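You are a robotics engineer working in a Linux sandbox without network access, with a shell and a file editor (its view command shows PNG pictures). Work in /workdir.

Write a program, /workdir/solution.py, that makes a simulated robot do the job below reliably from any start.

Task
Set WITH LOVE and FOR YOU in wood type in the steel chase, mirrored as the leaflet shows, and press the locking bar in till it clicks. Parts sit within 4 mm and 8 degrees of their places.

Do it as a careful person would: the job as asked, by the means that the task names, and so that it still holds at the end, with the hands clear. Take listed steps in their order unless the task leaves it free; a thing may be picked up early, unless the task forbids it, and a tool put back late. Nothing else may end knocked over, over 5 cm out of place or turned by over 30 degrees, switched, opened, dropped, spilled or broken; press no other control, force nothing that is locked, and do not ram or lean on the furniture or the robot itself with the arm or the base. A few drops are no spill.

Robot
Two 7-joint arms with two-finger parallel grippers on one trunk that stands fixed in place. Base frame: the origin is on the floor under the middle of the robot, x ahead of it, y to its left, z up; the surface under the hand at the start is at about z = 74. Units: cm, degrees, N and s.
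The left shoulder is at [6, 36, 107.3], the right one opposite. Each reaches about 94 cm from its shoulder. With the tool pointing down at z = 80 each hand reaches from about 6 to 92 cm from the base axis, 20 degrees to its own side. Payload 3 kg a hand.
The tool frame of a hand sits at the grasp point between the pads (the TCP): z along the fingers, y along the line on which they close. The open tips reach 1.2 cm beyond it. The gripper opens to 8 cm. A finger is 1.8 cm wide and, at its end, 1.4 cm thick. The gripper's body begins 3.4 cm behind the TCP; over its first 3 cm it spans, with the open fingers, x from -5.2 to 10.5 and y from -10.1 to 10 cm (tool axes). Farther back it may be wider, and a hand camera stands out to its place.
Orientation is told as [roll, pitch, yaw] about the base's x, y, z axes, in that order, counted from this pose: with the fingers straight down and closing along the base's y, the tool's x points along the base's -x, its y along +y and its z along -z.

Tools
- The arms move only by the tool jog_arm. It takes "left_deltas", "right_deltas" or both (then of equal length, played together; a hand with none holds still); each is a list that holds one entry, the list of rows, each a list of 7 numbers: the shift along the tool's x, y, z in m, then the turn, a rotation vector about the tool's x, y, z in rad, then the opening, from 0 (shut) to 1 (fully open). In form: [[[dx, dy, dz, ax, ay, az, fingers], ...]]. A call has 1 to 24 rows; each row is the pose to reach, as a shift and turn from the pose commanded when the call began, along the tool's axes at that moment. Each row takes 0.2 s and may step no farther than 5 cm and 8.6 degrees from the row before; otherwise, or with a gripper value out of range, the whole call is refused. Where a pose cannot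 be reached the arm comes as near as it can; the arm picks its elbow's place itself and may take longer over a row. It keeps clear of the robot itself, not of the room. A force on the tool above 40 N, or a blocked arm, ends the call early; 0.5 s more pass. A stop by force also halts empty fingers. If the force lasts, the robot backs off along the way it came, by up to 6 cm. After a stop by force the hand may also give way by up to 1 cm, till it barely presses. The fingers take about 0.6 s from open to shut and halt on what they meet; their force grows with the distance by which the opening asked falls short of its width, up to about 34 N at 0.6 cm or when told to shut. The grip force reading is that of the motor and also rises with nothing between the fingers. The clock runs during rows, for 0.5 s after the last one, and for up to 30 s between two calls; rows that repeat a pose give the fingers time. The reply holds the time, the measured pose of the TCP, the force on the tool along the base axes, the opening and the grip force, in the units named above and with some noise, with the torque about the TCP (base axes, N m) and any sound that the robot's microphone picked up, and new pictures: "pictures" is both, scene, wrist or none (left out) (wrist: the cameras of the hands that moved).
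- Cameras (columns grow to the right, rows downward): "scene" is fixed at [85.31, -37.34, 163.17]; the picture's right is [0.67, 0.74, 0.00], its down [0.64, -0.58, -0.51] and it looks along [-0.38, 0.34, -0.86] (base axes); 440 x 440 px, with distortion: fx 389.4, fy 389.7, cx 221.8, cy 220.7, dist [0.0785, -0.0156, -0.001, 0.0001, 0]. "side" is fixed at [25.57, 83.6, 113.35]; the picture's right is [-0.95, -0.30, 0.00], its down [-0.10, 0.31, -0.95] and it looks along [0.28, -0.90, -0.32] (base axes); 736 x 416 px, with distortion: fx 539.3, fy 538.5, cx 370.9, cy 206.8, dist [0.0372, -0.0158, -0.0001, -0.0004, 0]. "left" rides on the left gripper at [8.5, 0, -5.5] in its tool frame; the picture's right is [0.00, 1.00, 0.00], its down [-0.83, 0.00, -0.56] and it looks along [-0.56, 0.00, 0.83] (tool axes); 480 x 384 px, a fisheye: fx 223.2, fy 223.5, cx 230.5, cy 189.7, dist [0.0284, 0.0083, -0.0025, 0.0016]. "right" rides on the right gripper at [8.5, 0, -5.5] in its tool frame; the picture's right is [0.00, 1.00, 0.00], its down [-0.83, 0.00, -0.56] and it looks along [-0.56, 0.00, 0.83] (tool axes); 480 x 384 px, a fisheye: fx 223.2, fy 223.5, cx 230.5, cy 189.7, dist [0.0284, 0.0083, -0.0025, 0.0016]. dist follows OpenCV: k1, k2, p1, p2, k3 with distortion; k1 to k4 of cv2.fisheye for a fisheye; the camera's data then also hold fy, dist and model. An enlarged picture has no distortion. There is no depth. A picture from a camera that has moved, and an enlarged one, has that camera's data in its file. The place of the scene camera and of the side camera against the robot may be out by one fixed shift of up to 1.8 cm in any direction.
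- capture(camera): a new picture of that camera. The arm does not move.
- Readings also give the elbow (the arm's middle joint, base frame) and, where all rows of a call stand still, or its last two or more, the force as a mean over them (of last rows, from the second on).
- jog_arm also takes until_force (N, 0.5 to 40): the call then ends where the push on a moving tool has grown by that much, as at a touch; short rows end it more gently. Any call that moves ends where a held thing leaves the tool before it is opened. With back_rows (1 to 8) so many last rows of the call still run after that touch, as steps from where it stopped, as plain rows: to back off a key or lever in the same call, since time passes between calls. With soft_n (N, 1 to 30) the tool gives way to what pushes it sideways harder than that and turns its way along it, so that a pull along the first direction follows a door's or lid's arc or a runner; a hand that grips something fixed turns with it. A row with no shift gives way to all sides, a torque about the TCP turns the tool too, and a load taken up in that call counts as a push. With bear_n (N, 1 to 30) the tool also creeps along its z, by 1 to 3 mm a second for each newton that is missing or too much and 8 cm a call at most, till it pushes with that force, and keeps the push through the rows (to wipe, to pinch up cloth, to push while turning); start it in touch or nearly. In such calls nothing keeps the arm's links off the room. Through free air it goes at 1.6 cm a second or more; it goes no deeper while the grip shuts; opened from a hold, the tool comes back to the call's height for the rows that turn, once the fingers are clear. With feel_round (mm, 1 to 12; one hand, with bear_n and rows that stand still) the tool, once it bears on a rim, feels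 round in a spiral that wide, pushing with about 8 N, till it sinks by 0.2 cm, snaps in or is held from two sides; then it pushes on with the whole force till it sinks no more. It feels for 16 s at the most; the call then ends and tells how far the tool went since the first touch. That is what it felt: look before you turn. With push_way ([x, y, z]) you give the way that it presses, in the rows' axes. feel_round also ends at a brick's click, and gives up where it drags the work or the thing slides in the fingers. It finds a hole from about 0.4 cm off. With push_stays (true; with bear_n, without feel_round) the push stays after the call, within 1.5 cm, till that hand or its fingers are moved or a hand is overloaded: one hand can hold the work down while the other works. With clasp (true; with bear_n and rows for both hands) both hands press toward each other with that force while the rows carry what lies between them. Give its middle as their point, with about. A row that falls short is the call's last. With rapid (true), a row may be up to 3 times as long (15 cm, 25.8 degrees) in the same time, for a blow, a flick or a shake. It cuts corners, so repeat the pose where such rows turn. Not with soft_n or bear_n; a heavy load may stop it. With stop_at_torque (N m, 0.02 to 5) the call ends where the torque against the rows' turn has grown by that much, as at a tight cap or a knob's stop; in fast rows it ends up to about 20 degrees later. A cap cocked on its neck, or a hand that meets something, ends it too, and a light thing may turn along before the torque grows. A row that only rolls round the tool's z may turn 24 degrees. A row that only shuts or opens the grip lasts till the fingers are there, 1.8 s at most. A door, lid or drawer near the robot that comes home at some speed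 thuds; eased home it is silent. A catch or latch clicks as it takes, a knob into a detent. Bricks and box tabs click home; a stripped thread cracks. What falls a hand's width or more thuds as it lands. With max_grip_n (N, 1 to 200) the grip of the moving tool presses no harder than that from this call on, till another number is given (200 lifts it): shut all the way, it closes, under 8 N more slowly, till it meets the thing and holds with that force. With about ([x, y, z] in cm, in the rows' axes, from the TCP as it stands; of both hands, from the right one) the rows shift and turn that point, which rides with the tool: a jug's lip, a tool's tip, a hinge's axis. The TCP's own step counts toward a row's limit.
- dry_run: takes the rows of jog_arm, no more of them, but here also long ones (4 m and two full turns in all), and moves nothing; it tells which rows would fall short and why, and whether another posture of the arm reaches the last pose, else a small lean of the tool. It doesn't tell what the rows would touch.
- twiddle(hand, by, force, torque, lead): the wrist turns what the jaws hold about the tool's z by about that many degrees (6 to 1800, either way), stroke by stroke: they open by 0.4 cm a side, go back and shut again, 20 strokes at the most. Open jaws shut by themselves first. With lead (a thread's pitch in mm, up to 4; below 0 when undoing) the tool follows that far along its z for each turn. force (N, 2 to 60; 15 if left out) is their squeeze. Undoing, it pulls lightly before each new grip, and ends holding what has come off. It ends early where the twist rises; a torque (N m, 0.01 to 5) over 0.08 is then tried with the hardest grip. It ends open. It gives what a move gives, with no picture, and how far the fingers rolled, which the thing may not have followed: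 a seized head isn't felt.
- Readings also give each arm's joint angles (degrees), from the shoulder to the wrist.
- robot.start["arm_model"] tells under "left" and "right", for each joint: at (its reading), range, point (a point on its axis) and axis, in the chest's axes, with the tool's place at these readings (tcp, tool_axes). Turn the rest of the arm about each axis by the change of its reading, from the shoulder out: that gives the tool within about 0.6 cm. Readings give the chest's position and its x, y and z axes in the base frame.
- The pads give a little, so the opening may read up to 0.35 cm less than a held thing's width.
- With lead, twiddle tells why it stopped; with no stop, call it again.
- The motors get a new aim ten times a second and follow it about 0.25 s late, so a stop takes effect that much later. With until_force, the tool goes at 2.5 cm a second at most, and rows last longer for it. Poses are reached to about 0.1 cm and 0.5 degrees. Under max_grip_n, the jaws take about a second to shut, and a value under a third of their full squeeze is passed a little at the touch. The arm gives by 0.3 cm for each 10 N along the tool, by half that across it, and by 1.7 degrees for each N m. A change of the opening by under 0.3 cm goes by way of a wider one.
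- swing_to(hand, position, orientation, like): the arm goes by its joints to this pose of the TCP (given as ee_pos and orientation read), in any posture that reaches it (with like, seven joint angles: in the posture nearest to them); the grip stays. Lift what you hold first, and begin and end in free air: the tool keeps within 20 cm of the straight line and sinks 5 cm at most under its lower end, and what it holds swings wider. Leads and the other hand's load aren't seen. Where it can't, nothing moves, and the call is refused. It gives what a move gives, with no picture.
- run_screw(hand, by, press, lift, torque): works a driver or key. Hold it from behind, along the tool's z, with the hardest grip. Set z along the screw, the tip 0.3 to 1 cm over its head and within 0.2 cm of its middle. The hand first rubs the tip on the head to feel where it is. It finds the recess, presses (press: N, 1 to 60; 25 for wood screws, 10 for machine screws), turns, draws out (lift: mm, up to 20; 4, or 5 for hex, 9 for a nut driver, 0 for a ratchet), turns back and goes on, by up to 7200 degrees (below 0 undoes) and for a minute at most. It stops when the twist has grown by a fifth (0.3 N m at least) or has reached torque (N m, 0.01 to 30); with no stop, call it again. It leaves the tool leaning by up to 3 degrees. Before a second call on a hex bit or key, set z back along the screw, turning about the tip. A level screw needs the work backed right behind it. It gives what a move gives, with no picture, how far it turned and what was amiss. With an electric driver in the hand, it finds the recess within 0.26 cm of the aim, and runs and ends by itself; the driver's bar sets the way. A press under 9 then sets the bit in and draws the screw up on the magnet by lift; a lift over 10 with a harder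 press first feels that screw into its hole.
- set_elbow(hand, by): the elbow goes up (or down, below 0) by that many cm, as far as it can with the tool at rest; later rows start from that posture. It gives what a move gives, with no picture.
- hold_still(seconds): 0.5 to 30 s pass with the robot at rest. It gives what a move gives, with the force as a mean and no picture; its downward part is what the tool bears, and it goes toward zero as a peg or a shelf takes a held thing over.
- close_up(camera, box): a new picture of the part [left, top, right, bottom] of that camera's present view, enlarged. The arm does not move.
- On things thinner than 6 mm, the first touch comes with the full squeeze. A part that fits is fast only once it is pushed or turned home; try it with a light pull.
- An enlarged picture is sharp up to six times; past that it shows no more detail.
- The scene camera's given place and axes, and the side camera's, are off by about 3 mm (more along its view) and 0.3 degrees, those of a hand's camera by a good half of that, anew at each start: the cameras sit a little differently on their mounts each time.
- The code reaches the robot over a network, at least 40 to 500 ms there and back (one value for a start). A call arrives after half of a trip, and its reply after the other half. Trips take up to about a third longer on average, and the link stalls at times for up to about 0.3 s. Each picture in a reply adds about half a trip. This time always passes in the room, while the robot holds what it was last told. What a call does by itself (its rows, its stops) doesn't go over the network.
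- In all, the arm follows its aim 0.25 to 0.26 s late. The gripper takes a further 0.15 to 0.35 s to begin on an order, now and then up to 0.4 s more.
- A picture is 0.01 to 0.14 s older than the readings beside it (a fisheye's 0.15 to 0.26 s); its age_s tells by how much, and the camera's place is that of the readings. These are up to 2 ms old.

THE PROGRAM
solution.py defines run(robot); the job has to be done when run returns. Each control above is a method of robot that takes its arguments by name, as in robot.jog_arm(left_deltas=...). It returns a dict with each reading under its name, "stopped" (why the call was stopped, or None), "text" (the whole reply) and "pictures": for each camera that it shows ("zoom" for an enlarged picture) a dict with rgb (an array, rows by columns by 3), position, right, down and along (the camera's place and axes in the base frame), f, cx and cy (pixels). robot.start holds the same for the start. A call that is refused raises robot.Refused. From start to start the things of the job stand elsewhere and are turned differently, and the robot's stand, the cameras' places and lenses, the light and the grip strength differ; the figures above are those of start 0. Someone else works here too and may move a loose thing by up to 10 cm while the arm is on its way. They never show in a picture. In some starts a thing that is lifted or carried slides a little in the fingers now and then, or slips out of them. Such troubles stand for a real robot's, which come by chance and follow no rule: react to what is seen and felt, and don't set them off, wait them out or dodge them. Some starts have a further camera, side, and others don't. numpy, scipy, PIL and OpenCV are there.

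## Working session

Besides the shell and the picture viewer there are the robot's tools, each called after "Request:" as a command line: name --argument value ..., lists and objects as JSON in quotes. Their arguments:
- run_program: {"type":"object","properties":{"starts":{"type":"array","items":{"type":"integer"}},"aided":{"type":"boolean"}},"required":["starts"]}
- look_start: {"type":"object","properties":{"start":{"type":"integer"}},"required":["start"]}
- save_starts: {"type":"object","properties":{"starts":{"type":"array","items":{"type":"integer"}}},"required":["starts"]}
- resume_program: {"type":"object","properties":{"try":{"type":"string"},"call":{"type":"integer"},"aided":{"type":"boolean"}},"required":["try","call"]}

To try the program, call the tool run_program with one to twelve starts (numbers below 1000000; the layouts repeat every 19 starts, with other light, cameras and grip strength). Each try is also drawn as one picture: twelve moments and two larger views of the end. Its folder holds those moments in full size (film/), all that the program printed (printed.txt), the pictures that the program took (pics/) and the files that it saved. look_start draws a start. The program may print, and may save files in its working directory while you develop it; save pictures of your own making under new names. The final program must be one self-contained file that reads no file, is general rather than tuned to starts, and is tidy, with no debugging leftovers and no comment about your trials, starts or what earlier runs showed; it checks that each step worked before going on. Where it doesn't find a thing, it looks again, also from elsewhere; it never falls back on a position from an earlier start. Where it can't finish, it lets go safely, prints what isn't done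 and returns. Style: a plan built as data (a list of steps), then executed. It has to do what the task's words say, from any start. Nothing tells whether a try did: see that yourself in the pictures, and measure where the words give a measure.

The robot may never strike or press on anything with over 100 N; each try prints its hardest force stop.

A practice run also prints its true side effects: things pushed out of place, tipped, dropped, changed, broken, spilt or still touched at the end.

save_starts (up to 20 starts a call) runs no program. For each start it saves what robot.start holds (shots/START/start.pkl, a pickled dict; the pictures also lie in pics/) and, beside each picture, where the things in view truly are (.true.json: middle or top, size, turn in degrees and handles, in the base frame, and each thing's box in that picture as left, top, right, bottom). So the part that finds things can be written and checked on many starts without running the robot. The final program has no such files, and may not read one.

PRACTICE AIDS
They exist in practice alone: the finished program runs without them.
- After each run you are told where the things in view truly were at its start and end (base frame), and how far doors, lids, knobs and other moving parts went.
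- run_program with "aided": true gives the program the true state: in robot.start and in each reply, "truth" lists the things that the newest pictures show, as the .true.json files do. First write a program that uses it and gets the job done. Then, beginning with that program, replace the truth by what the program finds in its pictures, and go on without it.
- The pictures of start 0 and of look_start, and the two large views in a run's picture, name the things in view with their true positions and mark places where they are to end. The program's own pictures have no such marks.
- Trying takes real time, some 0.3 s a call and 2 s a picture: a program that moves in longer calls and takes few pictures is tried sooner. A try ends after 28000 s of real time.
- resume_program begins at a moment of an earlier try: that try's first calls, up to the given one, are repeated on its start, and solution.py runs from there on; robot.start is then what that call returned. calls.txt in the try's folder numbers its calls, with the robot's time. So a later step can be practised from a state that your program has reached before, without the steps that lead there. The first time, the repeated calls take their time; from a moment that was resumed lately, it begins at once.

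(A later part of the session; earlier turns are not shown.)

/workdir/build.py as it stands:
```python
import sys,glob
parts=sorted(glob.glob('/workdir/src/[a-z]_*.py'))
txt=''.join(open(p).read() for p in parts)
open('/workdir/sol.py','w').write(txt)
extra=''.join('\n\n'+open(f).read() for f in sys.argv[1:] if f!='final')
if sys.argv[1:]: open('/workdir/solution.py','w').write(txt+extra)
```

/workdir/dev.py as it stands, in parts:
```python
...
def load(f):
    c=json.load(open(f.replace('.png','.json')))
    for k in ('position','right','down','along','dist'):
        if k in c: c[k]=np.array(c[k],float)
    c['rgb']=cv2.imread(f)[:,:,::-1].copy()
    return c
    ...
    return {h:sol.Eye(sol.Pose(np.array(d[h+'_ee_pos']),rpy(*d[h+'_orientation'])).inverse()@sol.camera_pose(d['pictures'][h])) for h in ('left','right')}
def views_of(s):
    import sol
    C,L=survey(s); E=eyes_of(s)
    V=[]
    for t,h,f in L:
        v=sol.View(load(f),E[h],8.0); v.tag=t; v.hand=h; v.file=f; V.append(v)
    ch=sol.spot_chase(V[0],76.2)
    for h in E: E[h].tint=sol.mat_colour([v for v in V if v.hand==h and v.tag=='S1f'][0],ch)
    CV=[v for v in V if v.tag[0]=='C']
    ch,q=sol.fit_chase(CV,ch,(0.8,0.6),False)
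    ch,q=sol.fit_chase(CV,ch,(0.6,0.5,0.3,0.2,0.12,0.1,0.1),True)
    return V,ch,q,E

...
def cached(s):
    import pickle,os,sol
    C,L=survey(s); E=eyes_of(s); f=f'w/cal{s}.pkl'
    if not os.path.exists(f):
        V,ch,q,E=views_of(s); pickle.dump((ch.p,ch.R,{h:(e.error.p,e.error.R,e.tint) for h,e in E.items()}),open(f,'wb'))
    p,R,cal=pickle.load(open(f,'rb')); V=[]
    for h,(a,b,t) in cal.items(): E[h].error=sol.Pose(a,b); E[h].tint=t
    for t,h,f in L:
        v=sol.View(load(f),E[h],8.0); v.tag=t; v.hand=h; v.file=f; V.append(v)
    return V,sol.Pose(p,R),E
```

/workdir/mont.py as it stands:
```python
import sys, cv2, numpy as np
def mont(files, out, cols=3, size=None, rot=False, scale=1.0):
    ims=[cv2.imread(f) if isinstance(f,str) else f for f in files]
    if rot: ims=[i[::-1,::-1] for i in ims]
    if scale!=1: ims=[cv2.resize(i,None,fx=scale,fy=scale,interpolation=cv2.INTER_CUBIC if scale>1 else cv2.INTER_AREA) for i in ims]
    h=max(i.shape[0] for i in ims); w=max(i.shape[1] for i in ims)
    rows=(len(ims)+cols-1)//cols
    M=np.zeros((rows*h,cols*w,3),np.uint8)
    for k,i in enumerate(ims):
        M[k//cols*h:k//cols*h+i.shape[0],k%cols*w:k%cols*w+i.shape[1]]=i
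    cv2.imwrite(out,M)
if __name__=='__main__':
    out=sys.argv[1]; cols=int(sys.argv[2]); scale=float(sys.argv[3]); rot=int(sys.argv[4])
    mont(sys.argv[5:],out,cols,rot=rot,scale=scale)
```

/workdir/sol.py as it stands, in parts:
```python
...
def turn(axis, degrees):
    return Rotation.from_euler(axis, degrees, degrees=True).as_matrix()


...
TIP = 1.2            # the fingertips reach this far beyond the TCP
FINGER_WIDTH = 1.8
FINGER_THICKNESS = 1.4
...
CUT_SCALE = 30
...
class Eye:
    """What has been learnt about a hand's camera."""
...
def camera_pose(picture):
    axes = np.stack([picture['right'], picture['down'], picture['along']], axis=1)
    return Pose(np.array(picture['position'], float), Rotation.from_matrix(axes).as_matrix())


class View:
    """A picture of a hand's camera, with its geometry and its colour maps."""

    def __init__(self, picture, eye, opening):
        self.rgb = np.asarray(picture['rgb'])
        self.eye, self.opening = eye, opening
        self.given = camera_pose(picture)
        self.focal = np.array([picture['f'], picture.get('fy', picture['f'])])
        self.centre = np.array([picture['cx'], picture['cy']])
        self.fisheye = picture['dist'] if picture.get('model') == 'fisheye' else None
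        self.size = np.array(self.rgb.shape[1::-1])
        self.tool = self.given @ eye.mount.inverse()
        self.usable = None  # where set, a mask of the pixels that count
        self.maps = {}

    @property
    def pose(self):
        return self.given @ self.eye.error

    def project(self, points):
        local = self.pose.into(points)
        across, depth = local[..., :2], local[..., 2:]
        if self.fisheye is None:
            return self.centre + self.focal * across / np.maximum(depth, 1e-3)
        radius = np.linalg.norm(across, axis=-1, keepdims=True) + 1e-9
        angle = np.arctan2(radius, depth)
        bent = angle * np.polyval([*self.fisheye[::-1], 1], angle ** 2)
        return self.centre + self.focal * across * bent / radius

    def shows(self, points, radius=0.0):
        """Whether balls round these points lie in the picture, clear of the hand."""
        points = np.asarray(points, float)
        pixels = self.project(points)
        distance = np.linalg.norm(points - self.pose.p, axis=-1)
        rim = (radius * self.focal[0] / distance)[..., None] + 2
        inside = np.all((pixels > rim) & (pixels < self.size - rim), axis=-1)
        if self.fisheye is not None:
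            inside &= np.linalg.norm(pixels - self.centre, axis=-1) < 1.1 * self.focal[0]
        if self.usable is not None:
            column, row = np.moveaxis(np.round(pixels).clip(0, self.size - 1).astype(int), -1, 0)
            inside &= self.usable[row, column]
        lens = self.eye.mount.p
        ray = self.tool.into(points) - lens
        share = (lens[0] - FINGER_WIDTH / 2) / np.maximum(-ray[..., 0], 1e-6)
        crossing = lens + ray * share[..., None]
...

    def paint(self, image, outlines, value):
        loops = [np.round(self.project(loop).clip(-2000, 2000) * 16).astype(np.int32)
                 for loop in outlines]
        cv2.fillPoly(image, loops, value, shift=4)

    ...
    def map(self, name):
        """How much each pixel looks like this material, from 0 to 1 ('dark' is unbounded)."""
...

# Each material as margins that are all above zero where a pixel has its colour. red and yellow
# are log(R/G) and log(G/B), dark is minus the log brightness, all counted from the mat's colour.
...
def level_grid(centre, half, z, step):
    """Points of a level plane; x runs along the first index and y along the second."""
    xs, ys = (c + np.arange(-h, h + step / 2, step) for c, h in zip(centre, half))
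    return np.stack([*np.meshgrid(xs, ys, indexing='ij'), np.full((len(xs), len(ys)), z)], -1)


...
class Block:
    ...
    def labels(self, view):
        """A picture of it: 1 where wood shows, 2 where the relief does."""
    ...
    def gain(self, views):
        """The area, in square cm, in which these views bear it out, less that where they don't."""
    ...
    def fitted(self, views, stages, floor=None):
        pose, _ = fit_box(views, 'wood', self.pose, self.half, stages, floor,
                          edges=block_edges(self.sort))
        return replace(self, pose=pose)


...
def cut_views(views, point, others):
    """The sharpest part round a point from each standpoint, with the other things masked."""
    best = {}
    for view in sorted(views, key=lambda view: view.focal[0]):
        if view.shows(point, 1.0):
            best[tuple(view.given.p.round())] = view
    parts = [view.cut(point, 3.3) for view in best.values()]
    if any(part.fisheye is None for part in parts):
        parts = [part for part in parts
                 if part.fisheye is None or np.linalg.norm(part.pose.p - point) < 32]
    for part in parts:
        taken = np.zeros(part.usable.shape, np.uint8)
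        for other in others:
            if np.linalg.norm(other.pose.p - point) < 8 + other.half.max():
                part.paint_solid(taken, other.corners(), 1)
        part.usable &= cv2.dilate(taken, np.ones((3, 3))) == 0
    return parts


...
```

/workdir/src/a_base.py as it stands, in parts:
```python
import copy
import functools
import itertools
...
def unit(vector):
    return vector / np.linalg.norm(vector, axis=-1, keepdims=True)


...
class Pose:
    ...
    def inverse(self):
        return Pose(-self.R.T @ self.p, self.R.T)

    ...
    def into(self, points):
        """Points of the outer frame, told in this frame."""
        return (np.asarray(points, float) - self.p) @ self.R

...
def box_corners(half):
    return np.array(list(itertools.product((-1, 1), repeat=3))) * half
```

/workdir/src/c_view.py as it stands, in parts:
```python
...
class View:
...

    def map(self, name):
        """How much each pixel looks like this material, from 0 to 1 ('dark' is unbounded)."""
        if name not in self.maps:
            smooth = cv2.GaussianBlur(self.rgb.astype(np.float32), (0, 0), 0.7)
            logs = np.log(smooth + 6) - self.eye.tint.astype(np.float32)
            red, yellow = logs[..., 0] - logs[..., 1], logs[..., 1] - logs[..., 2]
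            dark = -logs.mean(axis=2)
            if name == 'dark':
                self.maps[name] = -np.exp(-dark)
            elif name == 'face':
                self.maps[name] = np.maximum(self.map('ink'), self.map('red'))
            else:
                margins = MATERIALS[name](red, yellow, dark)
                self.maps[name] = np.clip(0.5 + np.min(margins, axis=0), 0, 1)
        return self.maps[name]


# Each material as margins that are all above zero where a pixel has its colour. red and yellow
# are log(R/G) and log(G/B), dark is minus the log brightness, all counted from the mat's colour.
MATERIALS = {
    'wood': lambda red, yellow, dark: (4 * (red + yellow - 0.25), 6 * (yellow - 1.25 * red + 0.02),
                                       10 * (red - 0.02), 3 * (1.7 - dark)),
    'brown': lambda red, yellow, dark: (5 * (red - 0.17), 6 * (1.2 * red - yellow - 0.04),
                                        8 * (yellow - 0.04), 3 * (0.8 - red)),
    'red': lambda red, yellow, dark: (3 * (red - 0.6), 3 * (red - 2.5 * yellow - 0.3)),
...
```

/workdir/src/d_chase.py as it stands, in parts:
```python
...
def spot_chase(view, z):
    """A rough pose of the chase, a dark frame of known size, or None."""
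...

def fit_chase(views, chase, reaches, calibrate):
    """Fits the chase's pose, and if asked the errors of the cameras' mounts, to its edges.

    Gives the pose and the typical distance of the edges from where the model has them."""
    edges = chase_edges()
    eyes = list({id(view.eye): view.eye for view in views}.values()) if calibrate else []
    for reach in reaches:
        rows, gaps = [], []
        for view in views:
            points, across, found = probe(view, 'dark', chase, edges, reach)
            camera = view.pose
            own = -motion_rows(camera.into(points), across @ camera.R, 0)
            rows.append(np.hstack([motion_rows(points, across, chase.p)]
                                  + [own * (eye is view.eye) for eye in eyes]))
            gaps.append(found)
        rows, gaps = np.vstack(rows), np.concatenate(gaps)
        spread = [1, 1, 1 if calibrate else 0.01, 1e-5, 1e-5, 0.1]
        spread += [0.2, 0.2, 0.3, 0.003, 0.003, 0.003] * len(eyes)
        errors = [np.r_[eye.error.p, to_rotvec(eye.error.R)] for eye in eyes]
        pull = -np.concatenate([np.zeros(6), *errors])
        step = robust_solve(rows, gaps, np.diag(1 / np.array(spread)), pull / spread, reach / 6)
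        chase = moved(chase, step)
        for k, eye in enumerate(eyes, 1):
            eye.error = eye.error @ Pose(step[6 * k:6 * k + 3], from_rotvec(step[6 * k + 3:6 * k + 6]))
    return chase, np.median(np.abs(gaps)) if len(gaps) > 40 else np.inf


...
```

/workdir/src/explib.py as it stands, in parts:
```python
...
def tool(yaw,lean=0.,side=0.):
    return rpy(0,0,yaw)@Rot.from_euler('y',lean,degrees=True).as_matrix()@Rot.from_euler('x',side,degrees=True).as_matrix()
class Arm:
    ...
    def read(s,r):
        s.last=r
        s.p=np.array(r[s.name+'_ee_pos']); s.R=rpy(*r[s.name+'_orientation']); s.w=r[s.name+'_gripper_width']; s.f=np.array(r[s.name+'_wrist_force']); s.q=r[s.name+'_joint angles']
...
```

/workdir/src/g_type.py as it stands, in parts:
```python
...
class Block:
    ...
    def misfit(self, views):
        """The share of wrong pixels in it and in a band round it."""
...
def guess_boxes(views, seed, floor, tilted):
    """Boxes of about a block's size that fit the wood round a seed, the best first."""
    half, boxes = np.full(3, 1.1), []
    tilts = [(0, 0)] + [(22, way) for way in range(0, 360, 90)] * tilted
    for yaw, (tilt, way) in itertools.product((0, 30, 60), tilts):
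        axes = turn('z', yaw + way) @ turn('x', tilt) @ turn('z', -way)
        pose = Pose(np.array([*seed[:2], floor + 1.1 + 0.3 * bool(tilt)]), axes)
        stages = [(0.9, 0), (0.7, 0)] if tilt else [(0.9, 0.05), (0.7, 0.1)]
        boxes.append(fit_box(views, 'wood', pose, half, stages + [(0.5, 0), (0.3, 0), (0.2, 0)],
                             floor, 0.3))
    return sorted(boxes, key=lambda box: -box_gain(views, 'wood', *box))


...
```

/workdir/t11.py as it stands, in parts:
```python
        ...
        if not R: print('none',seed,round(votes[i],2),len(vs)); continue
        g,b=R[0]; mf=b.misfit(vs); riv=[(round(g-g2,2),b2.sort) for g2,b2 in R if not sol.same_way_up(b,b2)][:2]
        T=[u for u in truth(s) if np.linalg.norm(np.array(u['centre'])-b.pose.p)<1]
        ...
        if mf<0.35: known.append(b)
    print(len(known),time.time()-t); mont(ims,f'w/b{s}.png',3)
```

View /workdir/w/b0.png

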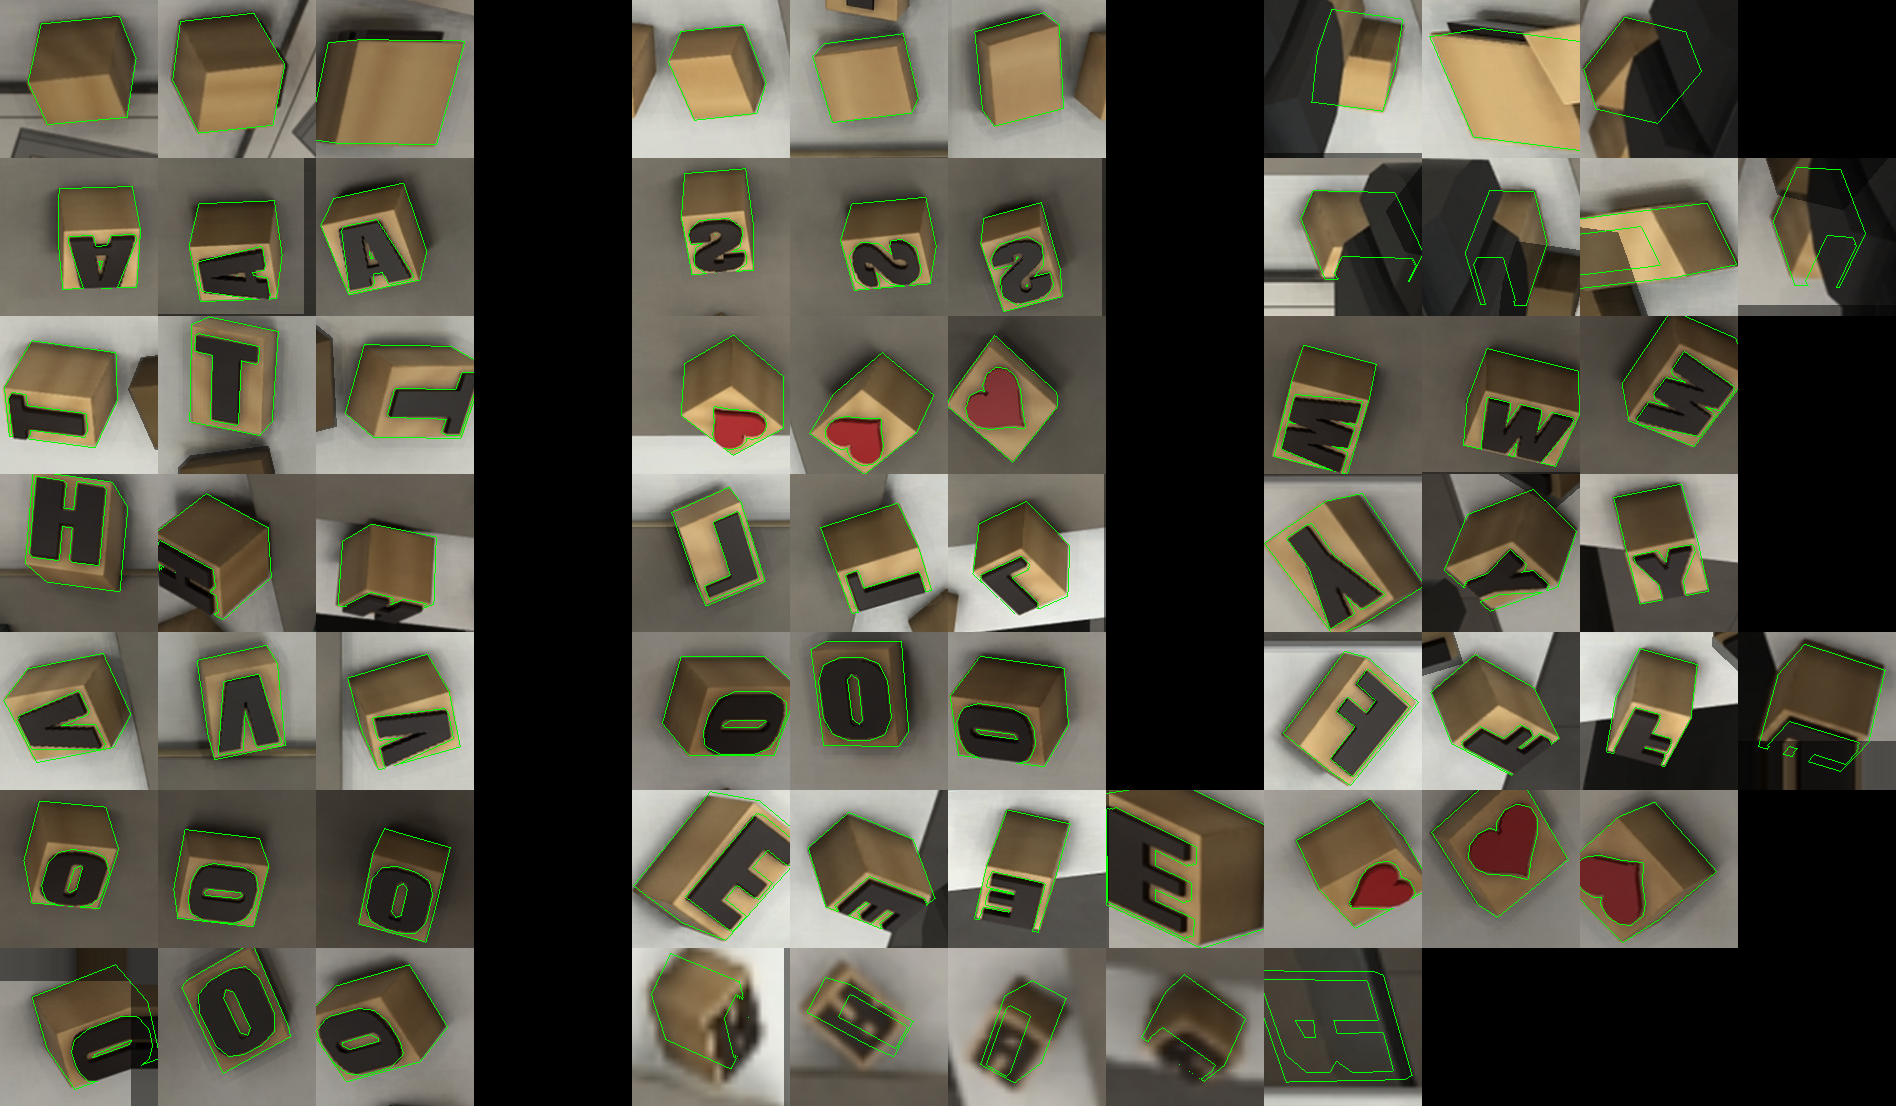

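```bash
cd /workdir; python3 - <<'E'
s=open('src/c_view.py').read()
a=s.index("class View:"); b=s.index("    def paint(self")
new='''class View:
    """A picture of a hand's camera, with its geometry and its colour maps."""

    def __init__(self, picture, eye, opening):
        self.rgb = np.asarray(picture['rgb'])
        self.eye, self.opening = eye, opening
        self.given = camera_pose(picture)
        self.tool = self.given @ eye.mount.inverse()
        self.focal = np.array([picture['f'], picture.get('fy', picture['f'])])
        self.centre = np.array([picture['cx'], picture['cy']])
        self.fisheye = picture['dist'] if picture.get('model') == 'fisheye' else None
        self.size = np.array(self.rgb.shape[1::-1])
        self.maps = {}

    @property
    def pose(self):
        return self.given @ self.eye.error

    def project(self, points):
        local = self.pose.into(points)
        across, depth = local[..., :2], local[..., 2:]
        if self.fisheye is None:
            return self.centre + self.focal * across / np.maximum(depth, 1e-3)
        radius = np.linalg.norm(across, axis=-1, keepdims=True) + 1e-9
        angle = np.arctan2(radius, depth)
        bent = angle * np.polyval([*self.fisheye[::-1], 1], angle ** 2)
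        return self.centre + self.focal * across * bent / radius

    def shows(self, points):
        """Whether points lie in the picture, clear of the hand."""
        pixels = self.project(points)
        inside = np.all((pixels > 1) & (pixels < self.size - 2), axis=-1)
        if self.fisheye is not None:
            inside &= np.linalg.norm(pixels - self.centre, axis=-1) < 1.1 * self.focal[0]
        return inside & ~behind_hand(self.eye.mount.p, self.tool.into(points), self.opening)

'''
s=s[:a]+new+s[b:]
s=s.replace('''class View:''','''def behind_hand(lens, points, opening):
    """Whether the fingers or the palm hide points from the lens, all in the tool's frame."""
    ray, hidden = points - lens, False
    for x in (FINGER_WIDTH / 2, -FINGER_WIDTH / 2):
        share = (lens[0] - x) / np.maximum(-ray[..., 0], 1e-6)
        out = np.abs(lens[1] + ray[..., 1] * share) - opening / 2
        up = TIP - (lens[2] + ray[..., 2] * share)
        finger = (up > -0.3) & (out > -0.1) & (out < FINGER_THICKNESS + 0.4 + 0.4 * up)
        hidden = hidden | (share < 1) & (finger | (up > 3.6) & (x > 0))
    return hidden


class View:''')
s=s.replace('''# Each material as margins''','''class Cutout(View):
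    """The part of a view round a point, as a camera aimed there would show it."""

    def __init__(self, view, point, radius):
        camera, side = view.pose, int(2 * radius * CUT_SCALE)
        distance = np.linalg.norm(point - camera.p)
        along = (point - camera.p) / distance
        right = unit(np.cross(camera.R[:, 1], along))
        self.given = Pose(camera.p, np.stack([right, np.cross(along, right), along], axis=1))
        self.eye, self.fisheye, self.maps = Eye(None, tint=view.eye.tint), None, {}
        self.focal = np.full(2, CUT_SCALE * distance)
        self.centre, self.size = np.full(2, (side - 1) / 2), np.full(2, side)
        self.sharpness = view.focal[0] / distance
        cells = side // 3
        half = (side / 2) * (1 - 1 / cells) / CUT_SCALE
        sheet = level_grid((0, 0), (half, half), distance, 2 * half / (cells - 1))
        sheet = self.given.out(sheet.swapaxes(0, 1))
        pixels = cv2.resize(view.project(sheet).astype(np.float32), (2 * side, 2 * side))
        self.rgb = cv2.resize(cv2.remap(view.rgb, pixels, None, cv2.INTER_LINEAR), (side, side),
                              interpolation=cv2.INTER_AREA)
        self.usable = cv2.resize(view.shows(sheet).astype(np.float32), (side, side)) > 0.99

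    @property
    def pose(self):
        return self.given

    def shows(self, points):
        pixels = np.round(self.project(points)).astype(int)
        inside = np.all((pixels > 1) & (pixels < self.size - 2), axis=-1)
        pixels = pixels.clip(0, self.size - 1)
        return inside & self.usable[pixels[..., 1], pixels[..., 0]]


# Each material as margins''')
open('src/c_view.py','w').write(s)
s=open('src/g_type.py').read()
a=s.index("    best = {}\n    for view in sorted(views"); b=s.index("    for part in parts:\n        taken")
s=s[:a]+'''    best, around = {}, point + box_corners(np.ones(3))
    for view in views:
        shown, standpoint = view.shows(around).sum(), tuple(view.given.p.round())
        worth = shown * min(view.focal[0] / np.linalg.norm(view.pose.p - point), CUT_SCALE)
        if shown >= 5 and worth > best.get(standpoint, (0,))[0]:
            best[standpoint] = worth, view
    ranked = sorted(best.values(), key=lambda pair: -pair[0])
    parts = [Cutout(view, point, 3.3) for k, (worth, view) in enumerate(ranked[:4])
             if k < 3 or worth > 4 * CUT_SCALE]
'''+s[b:]
open('src/g_type.py','w').write(s)
s=open('src/a_base.py').read().replace("import copy\n","")
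open('src/a_base.py','w').write(s)
s=open('t11.py').read().replace("round(g-g2,2)","round(float(g-g2),2)")
open('t11.py','w').write(s)
E
python3 build.py; python3 - <<'E'
from dev import *
import sol
V,ch,E=cached(0)
fs=sorted(glob.glob('runs/00[3-7]*/pics/*.json'))
v=[v for v in V if v.tag=='S1f'][0]
def mask(v):
    g=sol.level_grid((0,0),(150,150),30,0.3); P=v.pose.out(g); sh=v.shows(P); px=v.project(P).round().astype(int); im=v.rgb[:,:,::-1].copy()
    ok=(~sh)&(px[...,0]>=0)&(px[...,0]<480)&(px[...,1]>=0)&(px[...,1]<384); im[px[ok][:,1],px[ok][:,0],2]=200
    return cv2.resize(im,None,fx=1.6,fy=1.6)
print([f[5:] for f in fs if 'fisheye' in open(f).read()][-30:])
mont([mask(v)],'w/m.png',1)
E
python3 t11.py 0
```

```text
['003_start0/pics/000_left.json', '003_start0/pics/000_right.json', '004_start0/pics/000_left.json', '004_start0/pics/000_right.json', '004_start0/pics/004_right.json', '004_start0/pics/012_right.json', '004_start0/pics/024_right.json', '004_start0/pics/031_right.json', '005_start0/pics/000_left.json', '005_start0/pics/000_right.json', '006_start0/pics/000_left.json', '006_start0/pics/000_right.json', '006_start0/pics/036_right.json', '007_start0/pics/000_left.json', '007_start0/pics/000_right.json', '007_start19/pics/000_left.json', '007_start19/pics/000_right.json']
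0 [-3.99  0.02 -1.65] [14.02 30.94  0.45] -0.1
0.91 n3 T     mf0.05 [76.72 12.24 75.07] 90 -46 0.01:S 0.01:S |
0.91 n3 space mf0.08 [ 64.45 -32.83  74.69] 88 87 0.23:I 0.82:I | ('space', 90, -151.0)
0.90 n2 T     mf0.18 [75.54  0.76 74.68] 171 -19 0.0:T 0.0:S | ('i', 90, 73.0)
0.57 n3 A     mf0.08 [ 62.85 -15.06  76.04] 1 -88 0.23:V 0.76:U |
0.56 n3 S     mf0.12 [ 62.89 -20.9   76.02] 0 -84 0.08:S 0.09:S |
0.54 n3 T     mf0.11 [ 63.81 -36.17  75.08] 0 169 1.63:Y 1.64:Y | ('t', 0, 170.0)
0.53 n3 heart mf0.05 [ 69.83 -20.96  76.03] 0 -51 3.17:Y 3.61:F | ('heart', 0, -51.0)
0.51 n3 A     mf0.21 [57.6  15.55 75.93] 3 164 0.27:V 0.27:V | ('w', 0, -18.0)
0.48 n3 L     mf0.08 [ 45.6  -15.24  76.09] 1 113 2.23:E 2.4:F | ('l', 0, 113.0)
0.48 n2 I     mf0.15 [75.79 -1.66 74.94] 156 174 0.04:I 0.12:I | ('space', 0, 177.0)
0.47 n3 Y     mf0.12 [41.61  7.11 75.04] 2 -64 0.0:T 0.0:T | ('y', 0, -62.0)
0.46 n3 H     mf0.10 [43.97 12.48 75.43] 28 82 0.16:R 0.29:R | ('h', 27, 82.0)
0.45 n3 V     mf0.13 [ 53.2  -32.18  75.11] 1 12 0.6:Y 0.6:Y | ('v', 0, 10.0)
0.42 n3 O     mf0.12 [51.92 36.29 75.07] 0 180 0.71:U 0.73:U | ('o', 0, -180.0)
0.41 n3 F     mf0.11 [ 41.51 -10.54  75.22] 1 57 1.39:E 1.39:E | ('f', 0, 56.0)
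0.40 n3 O     mf0.09 [61.51 26.72 75.96] 1 83 0.81:U 0.94:U | ('o', 0, 82.0)
0.36 n4 E     mf0.13 [41.74 -2.74 75.12] 1 -120 0.3:F 0.33:F | ('e', 0, -118.0)
0.36 n3 heart mf0.09 [66.86 38.14 75.1 ] 3 42 2.96:Y 3.67:S |
0.35 n3 O     mf0.12 [56.84 37.08 75.11] 1 -153 0.7:U 0.7:U |
0.32 n3 E     mf0.33 [43.01 24.64 74.93] 10 -39 0.13:E 0.24:E | ('r', 0, -40.0)
0.19 n3 E     mf0.68 [ 38.29 -34.83  75.12] 0 -3 0.19:E 0.19:E |
20 22.443171501159668
```

View /workdir/w/m.png

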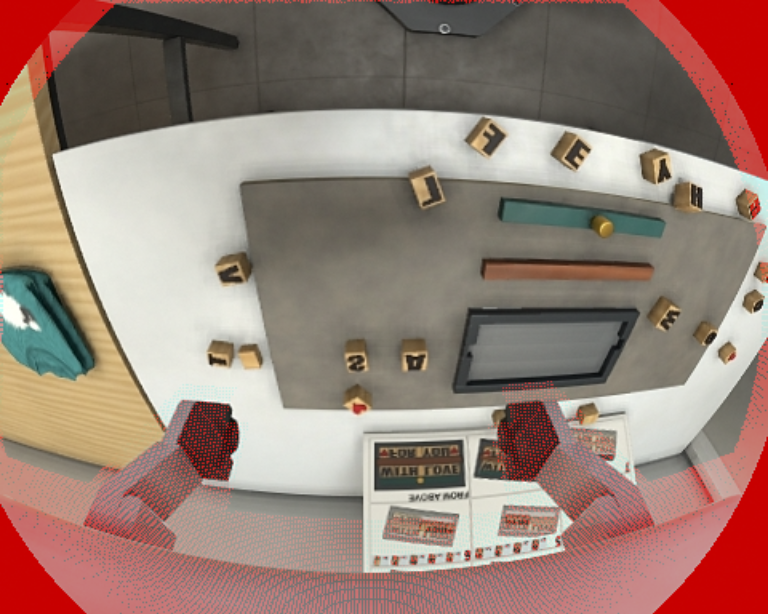

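```bash
cd /workdir; sed -i 's/for x in (FINGER_WIDTH \/ 2, -FINGER_WIDTH \/ 2):/for x in (1.1, -1.1):/; s/(out > -0.1)/(out > -0.15)/; s/(up > 3.6)/(up > 3.9)/' src/c_view.py; python3 build.py; python3 - <<'E'
from dev import *
import sol
V,ch,E=cached(0); ims=[]
for p,sort,yaw in (([41.61,7.11,75.04],'Y',-62),([41.74,-2.74,75.12],'E',-118),([53.2,-32.18,75.11],'V',10)):
    vs=sol.cut_views([v for v in V if v.tag[0]=='S'],np.array(p),[])
    b=sol.Block(sort,sol.Pose(np.array(p),sol.turn('z',yaw))).fitted(vs,[(.25,0),(.15,0),(.1,0)]); print(b.pose.p,b.gain(vs))
    for v in vs[:3]:
        L=b.labels(v); m=(np.stack([v.map('ink'),v.map('wood'),(L==1)*0.8],-1)*255).astype(np.uint8)
        ims+=[v.rgb[20:-20,20:-20,::-1],m[20:-20,20:-20]]
mont(ims,'w/m.png',6,scale=2)
E
```

```text
[41.61566275  7.1013328  75.04188758] 11.086668
[41.75623075 -2.72771101 75.12650208] 15.949757
[ 53.20310608 -32.18400399  75.11148678] 11.307806
```

View /workdir/w/m.png

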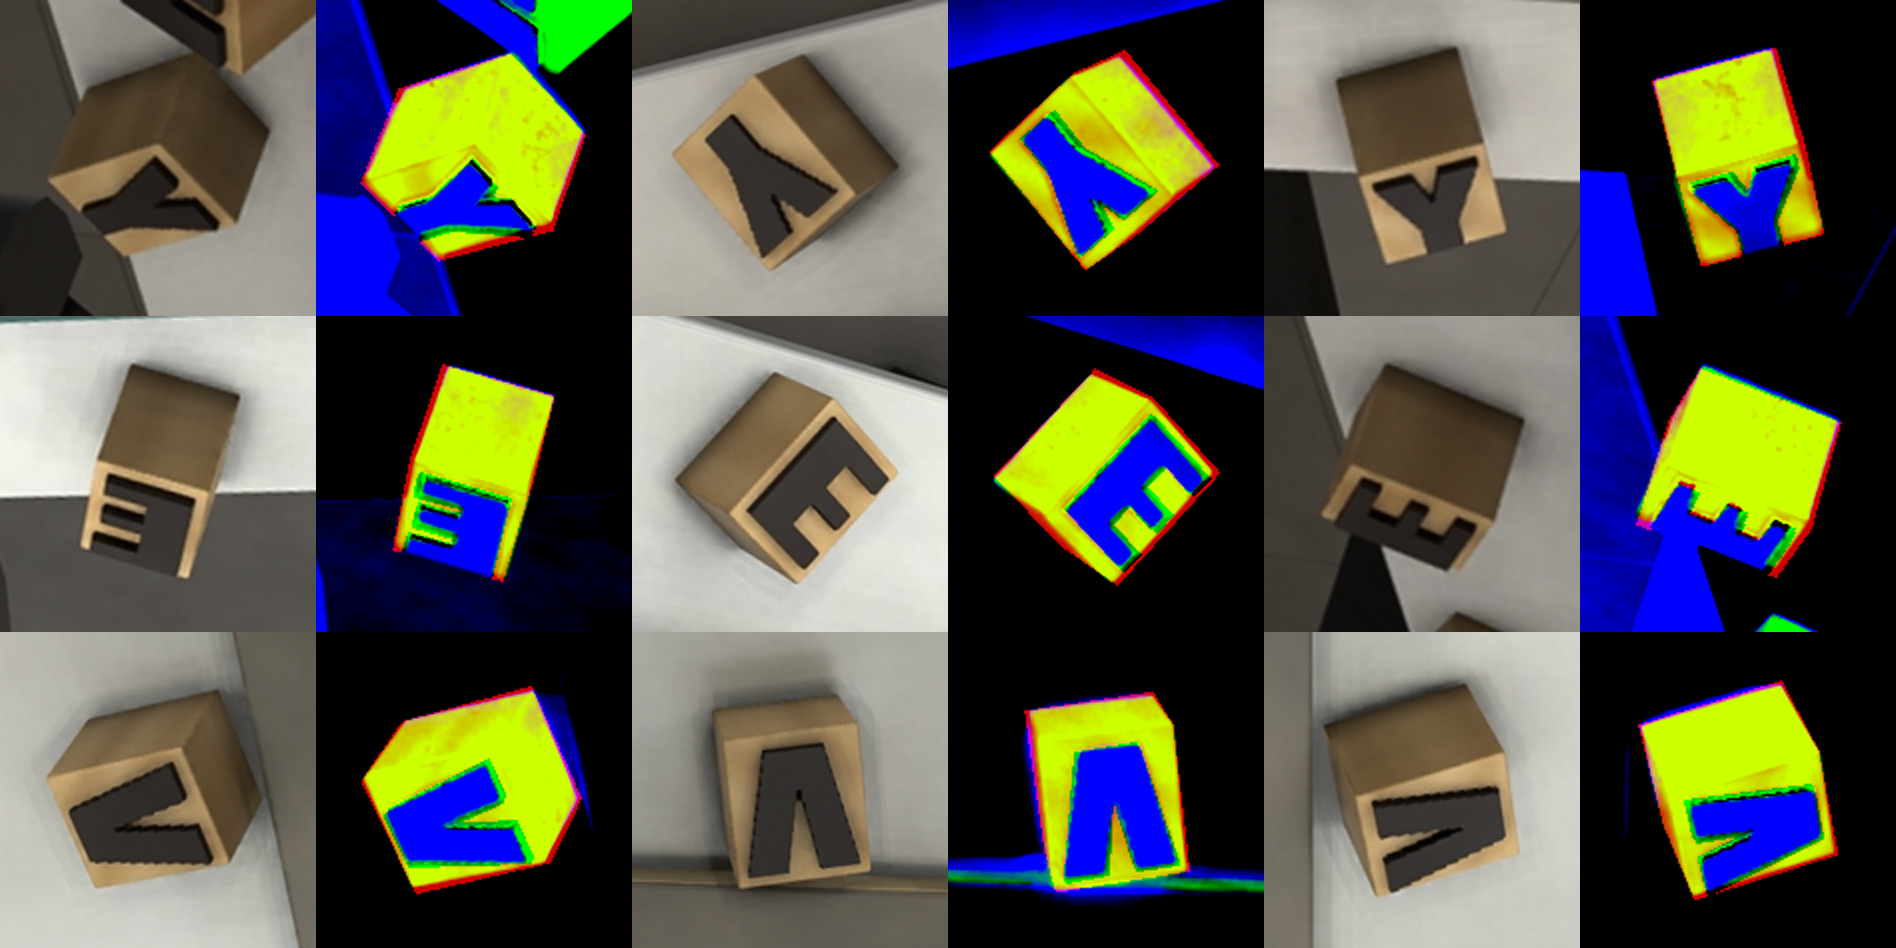

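```bash
cd /workdir; python3 - <<'E'
s=open('src/c_view.py').read()
s=s.replace('''        return inside & self.usable[pixels[..., 1], pixels[..., 0]]
''','''        return inside & self.usable[pixels[..., 1], pixels[..., 0]]

    def judge(self, name):
        """Puts the wood's borders half way up the step in yellowness, where blur leaves them."""
        rough = super().judge(name)
        if name != 'wood':
            return rough
        width = 2 * round(2 * max(1, CUT_SCALE / self.sharpness)) + 1
        square, mask = np.ones((width, width)), (rough > 0.5).astype(np.uint8)
        colours = cv2.GaussianBlur(self.rgb / np.exp(self.eye.tint), (0, 0), 0.6)
        yellow = (colours[..., 1] - colours[..., 2]).astype(np.float32)
        low, high = cv2.erode(yellow, square), cv2.dilate(yellow, square)
        border = (yellow - low) / np.maximum(high - low, 0.06)
        return np.where(cv2.erode(mask, square), 1, border * cv2.dilate(mask, np.ones((3, 3))))
''')
a=s.index("    def map(self, name):"); b=s.index("class Cutout")
s=s[:a]+'''    def map(self, name):
        """How much each pixel looks like this material, from 0 to 1."""
        if name not in self.maps:
            self.maps[name] = self.judge(name)
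        return self.maps[name]

    def judge(self, name):
        smooth = cv2.GaussianBlur(self.rgb.astype(np.float32), (0, 0), 0.7)
        logs = np.log(smooth + 6) - self.eye.tint.astype(np.float32)
        red, yellow = logs[..., 0] - logs[..., 1], logs[..., 1] - logs[..., 2]
        dark = -logs.mean(axis=2)
        if name == 'dark':  # not bounded: minus the brightness, that of the mat being 1
            return -np.exp(-dark)
        if name == 'face':
            return np.maximum(self.map('ink'), self.map('red'))
        return np.clip(0.5 + np.min(MATERIALS[name](red, yellow, dark), axis=0), 0, 1)


'''+s[b:]
s=s.replace("4 * (red + yellow - 0.25)","6 * (red + yellow - 0.22)").replace("10 * (red - 0.02)","15 * (red - 0.01)")
open('src/c_view.py','w').write(s)
s=open('src/g_type.py').read()
s=s.replace('''    half, boxes = np.full(3, 1.1), []
    tilts = [(0, 0)] + [(22, way) for way in range(0, 360, 90)] * tilted
    for yaw, (tilt, way) in itertools.product((0, 30, 60), tilts):
''','''    shapes = [(yaw, np.full(3, 1.1)) for yaw in range(0, 90, 30)]
    shapes += [(yaw, np.array([1.5, 1.1, 1.1])) for yaw in range(15, 180, 45)]
    tilts = [(22, way) for way in range(0, 360, 90)] if tilted else [(0, 0)]
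    boxes = []
    for (yaw, half), (tilt, way) in itertools.product(shapes, tilts):
''')
open('src/g_type.py','w').write(s)
s=open('dev.py').read()
s=s.replace("    V=[]\n    for t,h,f in L:\n        v=sol.View(load(f),E[h],8.0); v.tag=t; v.hand=h; v.file=f; V.append(v)\n    ch=sol.spot_chase(V[0],76.2)","    V=[]\n    for t,h,f in L:\n        v=sol.View(load(f),E[h],8.0); v.tag=t; v.hand=h; v.file=f; V.append(v)\n    ch=sol.spot_chase(V[0],76.1)")
s=s.replace("    ch,q=sol.fit_chase(CV,ch,(0.6,0.5,0.3,0.2,0.12,0.1,0.1),True)","    ch,q=sol.fit_chase(CV,ch,(0.6,0.5,0.3,0.2,0.12,0.1,0.1),True,*([1e-3] if pin else []))").replace("def views_of(s):","def views_of(s,pin=False):").replace("V,ch,q,E=views_of(s); pickle","V,ch,q,E=views_of(s,True); pickle")
open('dev.py','w').write(s)
s=open('src/d_chase.py').read()
s=s.replace("reaches, calibrate):","reaches, calibrate, height_play=1.0):").replace("1 if calibrate else 0.01","height_play if calibrate else 0.001")
open('src/d_chase.py','w').write(s)
s=open('t11.py').read()
s=s.replace("    print(len(known)","    pickle.dump([(b.sort,b.pose.p,b.pose.R,b.misfit(sol.cut_views([v for v in V if v.tag[0]=='S'],b.pose.p,[o for o in known if o is not b]))) for b in known],open(f'w/blocks{s}.pkl','wb'))\n    print(len(known)")
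open('t11.py','w').write(s)
E
rm w/cal*.pkl; python3 build.py; export OMP_NUM_THREADS=1 OPENBLAS_NUM_THREADS=1; (python3 t11.py 1 3 5 7 9 > w/o1.txt &) ; python3 t11.py 0 2 4 6 8 > w/o0.txt; sleep 5; head -24 w/o0.txt; grep -v '|\|none' w/o0.txt w/o1.txt
```

```text
0 [-3.99  0.02 -1.65] [14.03 30.93  0.45] -0.1
0.96 n2 L     mf0.13 [75.59  1.08 74.66] 87 81 0.01:F 0.05:space | ('i', 90, 73.0)
0.96 n3 heart mf0.03 [76.71 12.21 75.01] 89 -19 0.0:Y 0.0:heart |
0.95 n3 space mf0.05 [ 64.43 -32.82  74.69] 90 25 0.52:I 1.41:I | ('space', 90, -151.0)
0.71 n3 A     mf0.07 [ 62.83 -15.06  76.  ] 1 -88 0.72:V 0.99:U |
0.68 n3 I     mf0.31 [75.67 -1.97 75.36] 88 179 0.03:I 0.03:I | ('space', 0, 177.0)
0.67 n3 T     mf0.05 [ 63.81 -36.18  75.04] 0 170 1.69:Y 2.12:T | ('t', 0, 170.0)
0.66 n3 Y     mf0.09 [41.59  7.1  74.95] 1 -62 0.21:T 1.48:heart | ('y', 0, -62.0)
0.64 n3 S     mf0.10 [ 62.87 -20.9   75.98] 1 -84 0.1:S 0.11:S |
0.64 n3 W     mf0.08 [57.97 15.43 75.92] 2 -17 3.09:W 10.49:W | ('w', 0, -18.0)
0.62 n3 L     mf0.05 [ 45.57 -15.23  75.98] 0 113 2.49:E 2.67:F | ('l', 0, 113.0)
0.59 n3 heart mf0.06 [ 69.82 -20.96  75.99] 1 -51 2.94:Y 3.52:F | ('heart', 0, -51.0)
0.57 n3 V     mf0.09 [ 53.2  -32.2   75.04] 0 10 1.42:Y 1.83:heart | ('v', 0, 10.0)
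0.55 n3 H     mf0.08 [43.94 12.44 75.38] 29 81 0.38:R 0.42:R | ('h', 27, 82.0)
0.51 n3 F     mf0.08 [ 41.5  -10.53  75.08] 0 57 1.32:E 2.08:L | ('f', 0, 56.0)
0.51 n3 O     mf0.09 [61.51 26.7  75.9 ] 1 -98 0.75:U 0.79:U | ('o', 0, 82.0)
0.47 n4 E     mf0.09 [41.72 -2.74 75.04] 1 -119 0.39:F 0.79:L | ('e', 0, -118.0)
0.47 n3 O     mf0.09 [51.93 36.3  75.04] 1 180 0.67:U 0.81:U | ('o', 0, -180.0)
0.43 n3 O     mf0.09 [56.85 37.09 75.04] 0 -155 0.7:U 0.72:U |
0.40 n3 I     mf0.36 [43.12 24.6  74.73] 15 131 0.06:F 0.21:E | ('r', 0, -40.0)
0.37 n3 heart mf0.08 [66.85 38.15 75.05] 1 43 2.59:Y 3.29:T |
0.35 n3 E     mf0.29 [43.17 24.68 74.98] 4 -37 0.18:S 0.22:F | ('r', 0, -40.0)
0.18 n3 R     mf0.68 [ 38.63 -34.9   74.52] 56 -62 0.24:E 0.61:E |
none [47.78  0.57 75.5 ] 0.15 3
w/o0.txt:0 [-3.99  0.02 -1.65] [14.03 30.93  0.45] -0.1
w/o0.txt:20 19.21734070777893
w/o0.txt:2 [-4.07  0.57 -1.65] [14.01 31.57  0.45] -0.0
w/o0.txt:20 12.011415481567383
w/o0.txt:4 [-4.02 -0.05 -1.65] [14.03 30.93  0.45] -0.5
w/o0.txt:20 20.372413873672485
w/o0.txt:6 [-4.01 -0.03 -1.65] [13.97 30.93  0.45] 0.0
w/o0.txt:18 17.81309175491333
w/o0.txt:8 [-4.   -0.01 -1.65] [13.96 30.97  0.45] 0.1
w/o0.txt:20 17.116872549057007
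w/o1.txt:1 [-4.05 -0.03 -1.65] [13.98 31.    0.45] 0.0
w/o1.txt:20 17.276071786880493
w/o1.txt:3 [-4.01  1.66 -1.65] [14.02 32.64  0.45] -0.1
w/o1.txt:20 21.454017639160156
w/o1.txt:5 [-3.96 -0.02 -1.65] [14.02 30.96  0.45] -0.1
w/o1.txt:20 12.751354694366455
w/o1.txt:7 [-4.04 -0.02 -1.65] [13.97 30.95  0.45] 0.0
w/o1.txt:20 18.800217866897583
w/o1.txt:9 [-4.04 -0.03 -1.65] [14.02 30.92  0.45] -0.0
w/o1.txt:20 17.21557307243347
```

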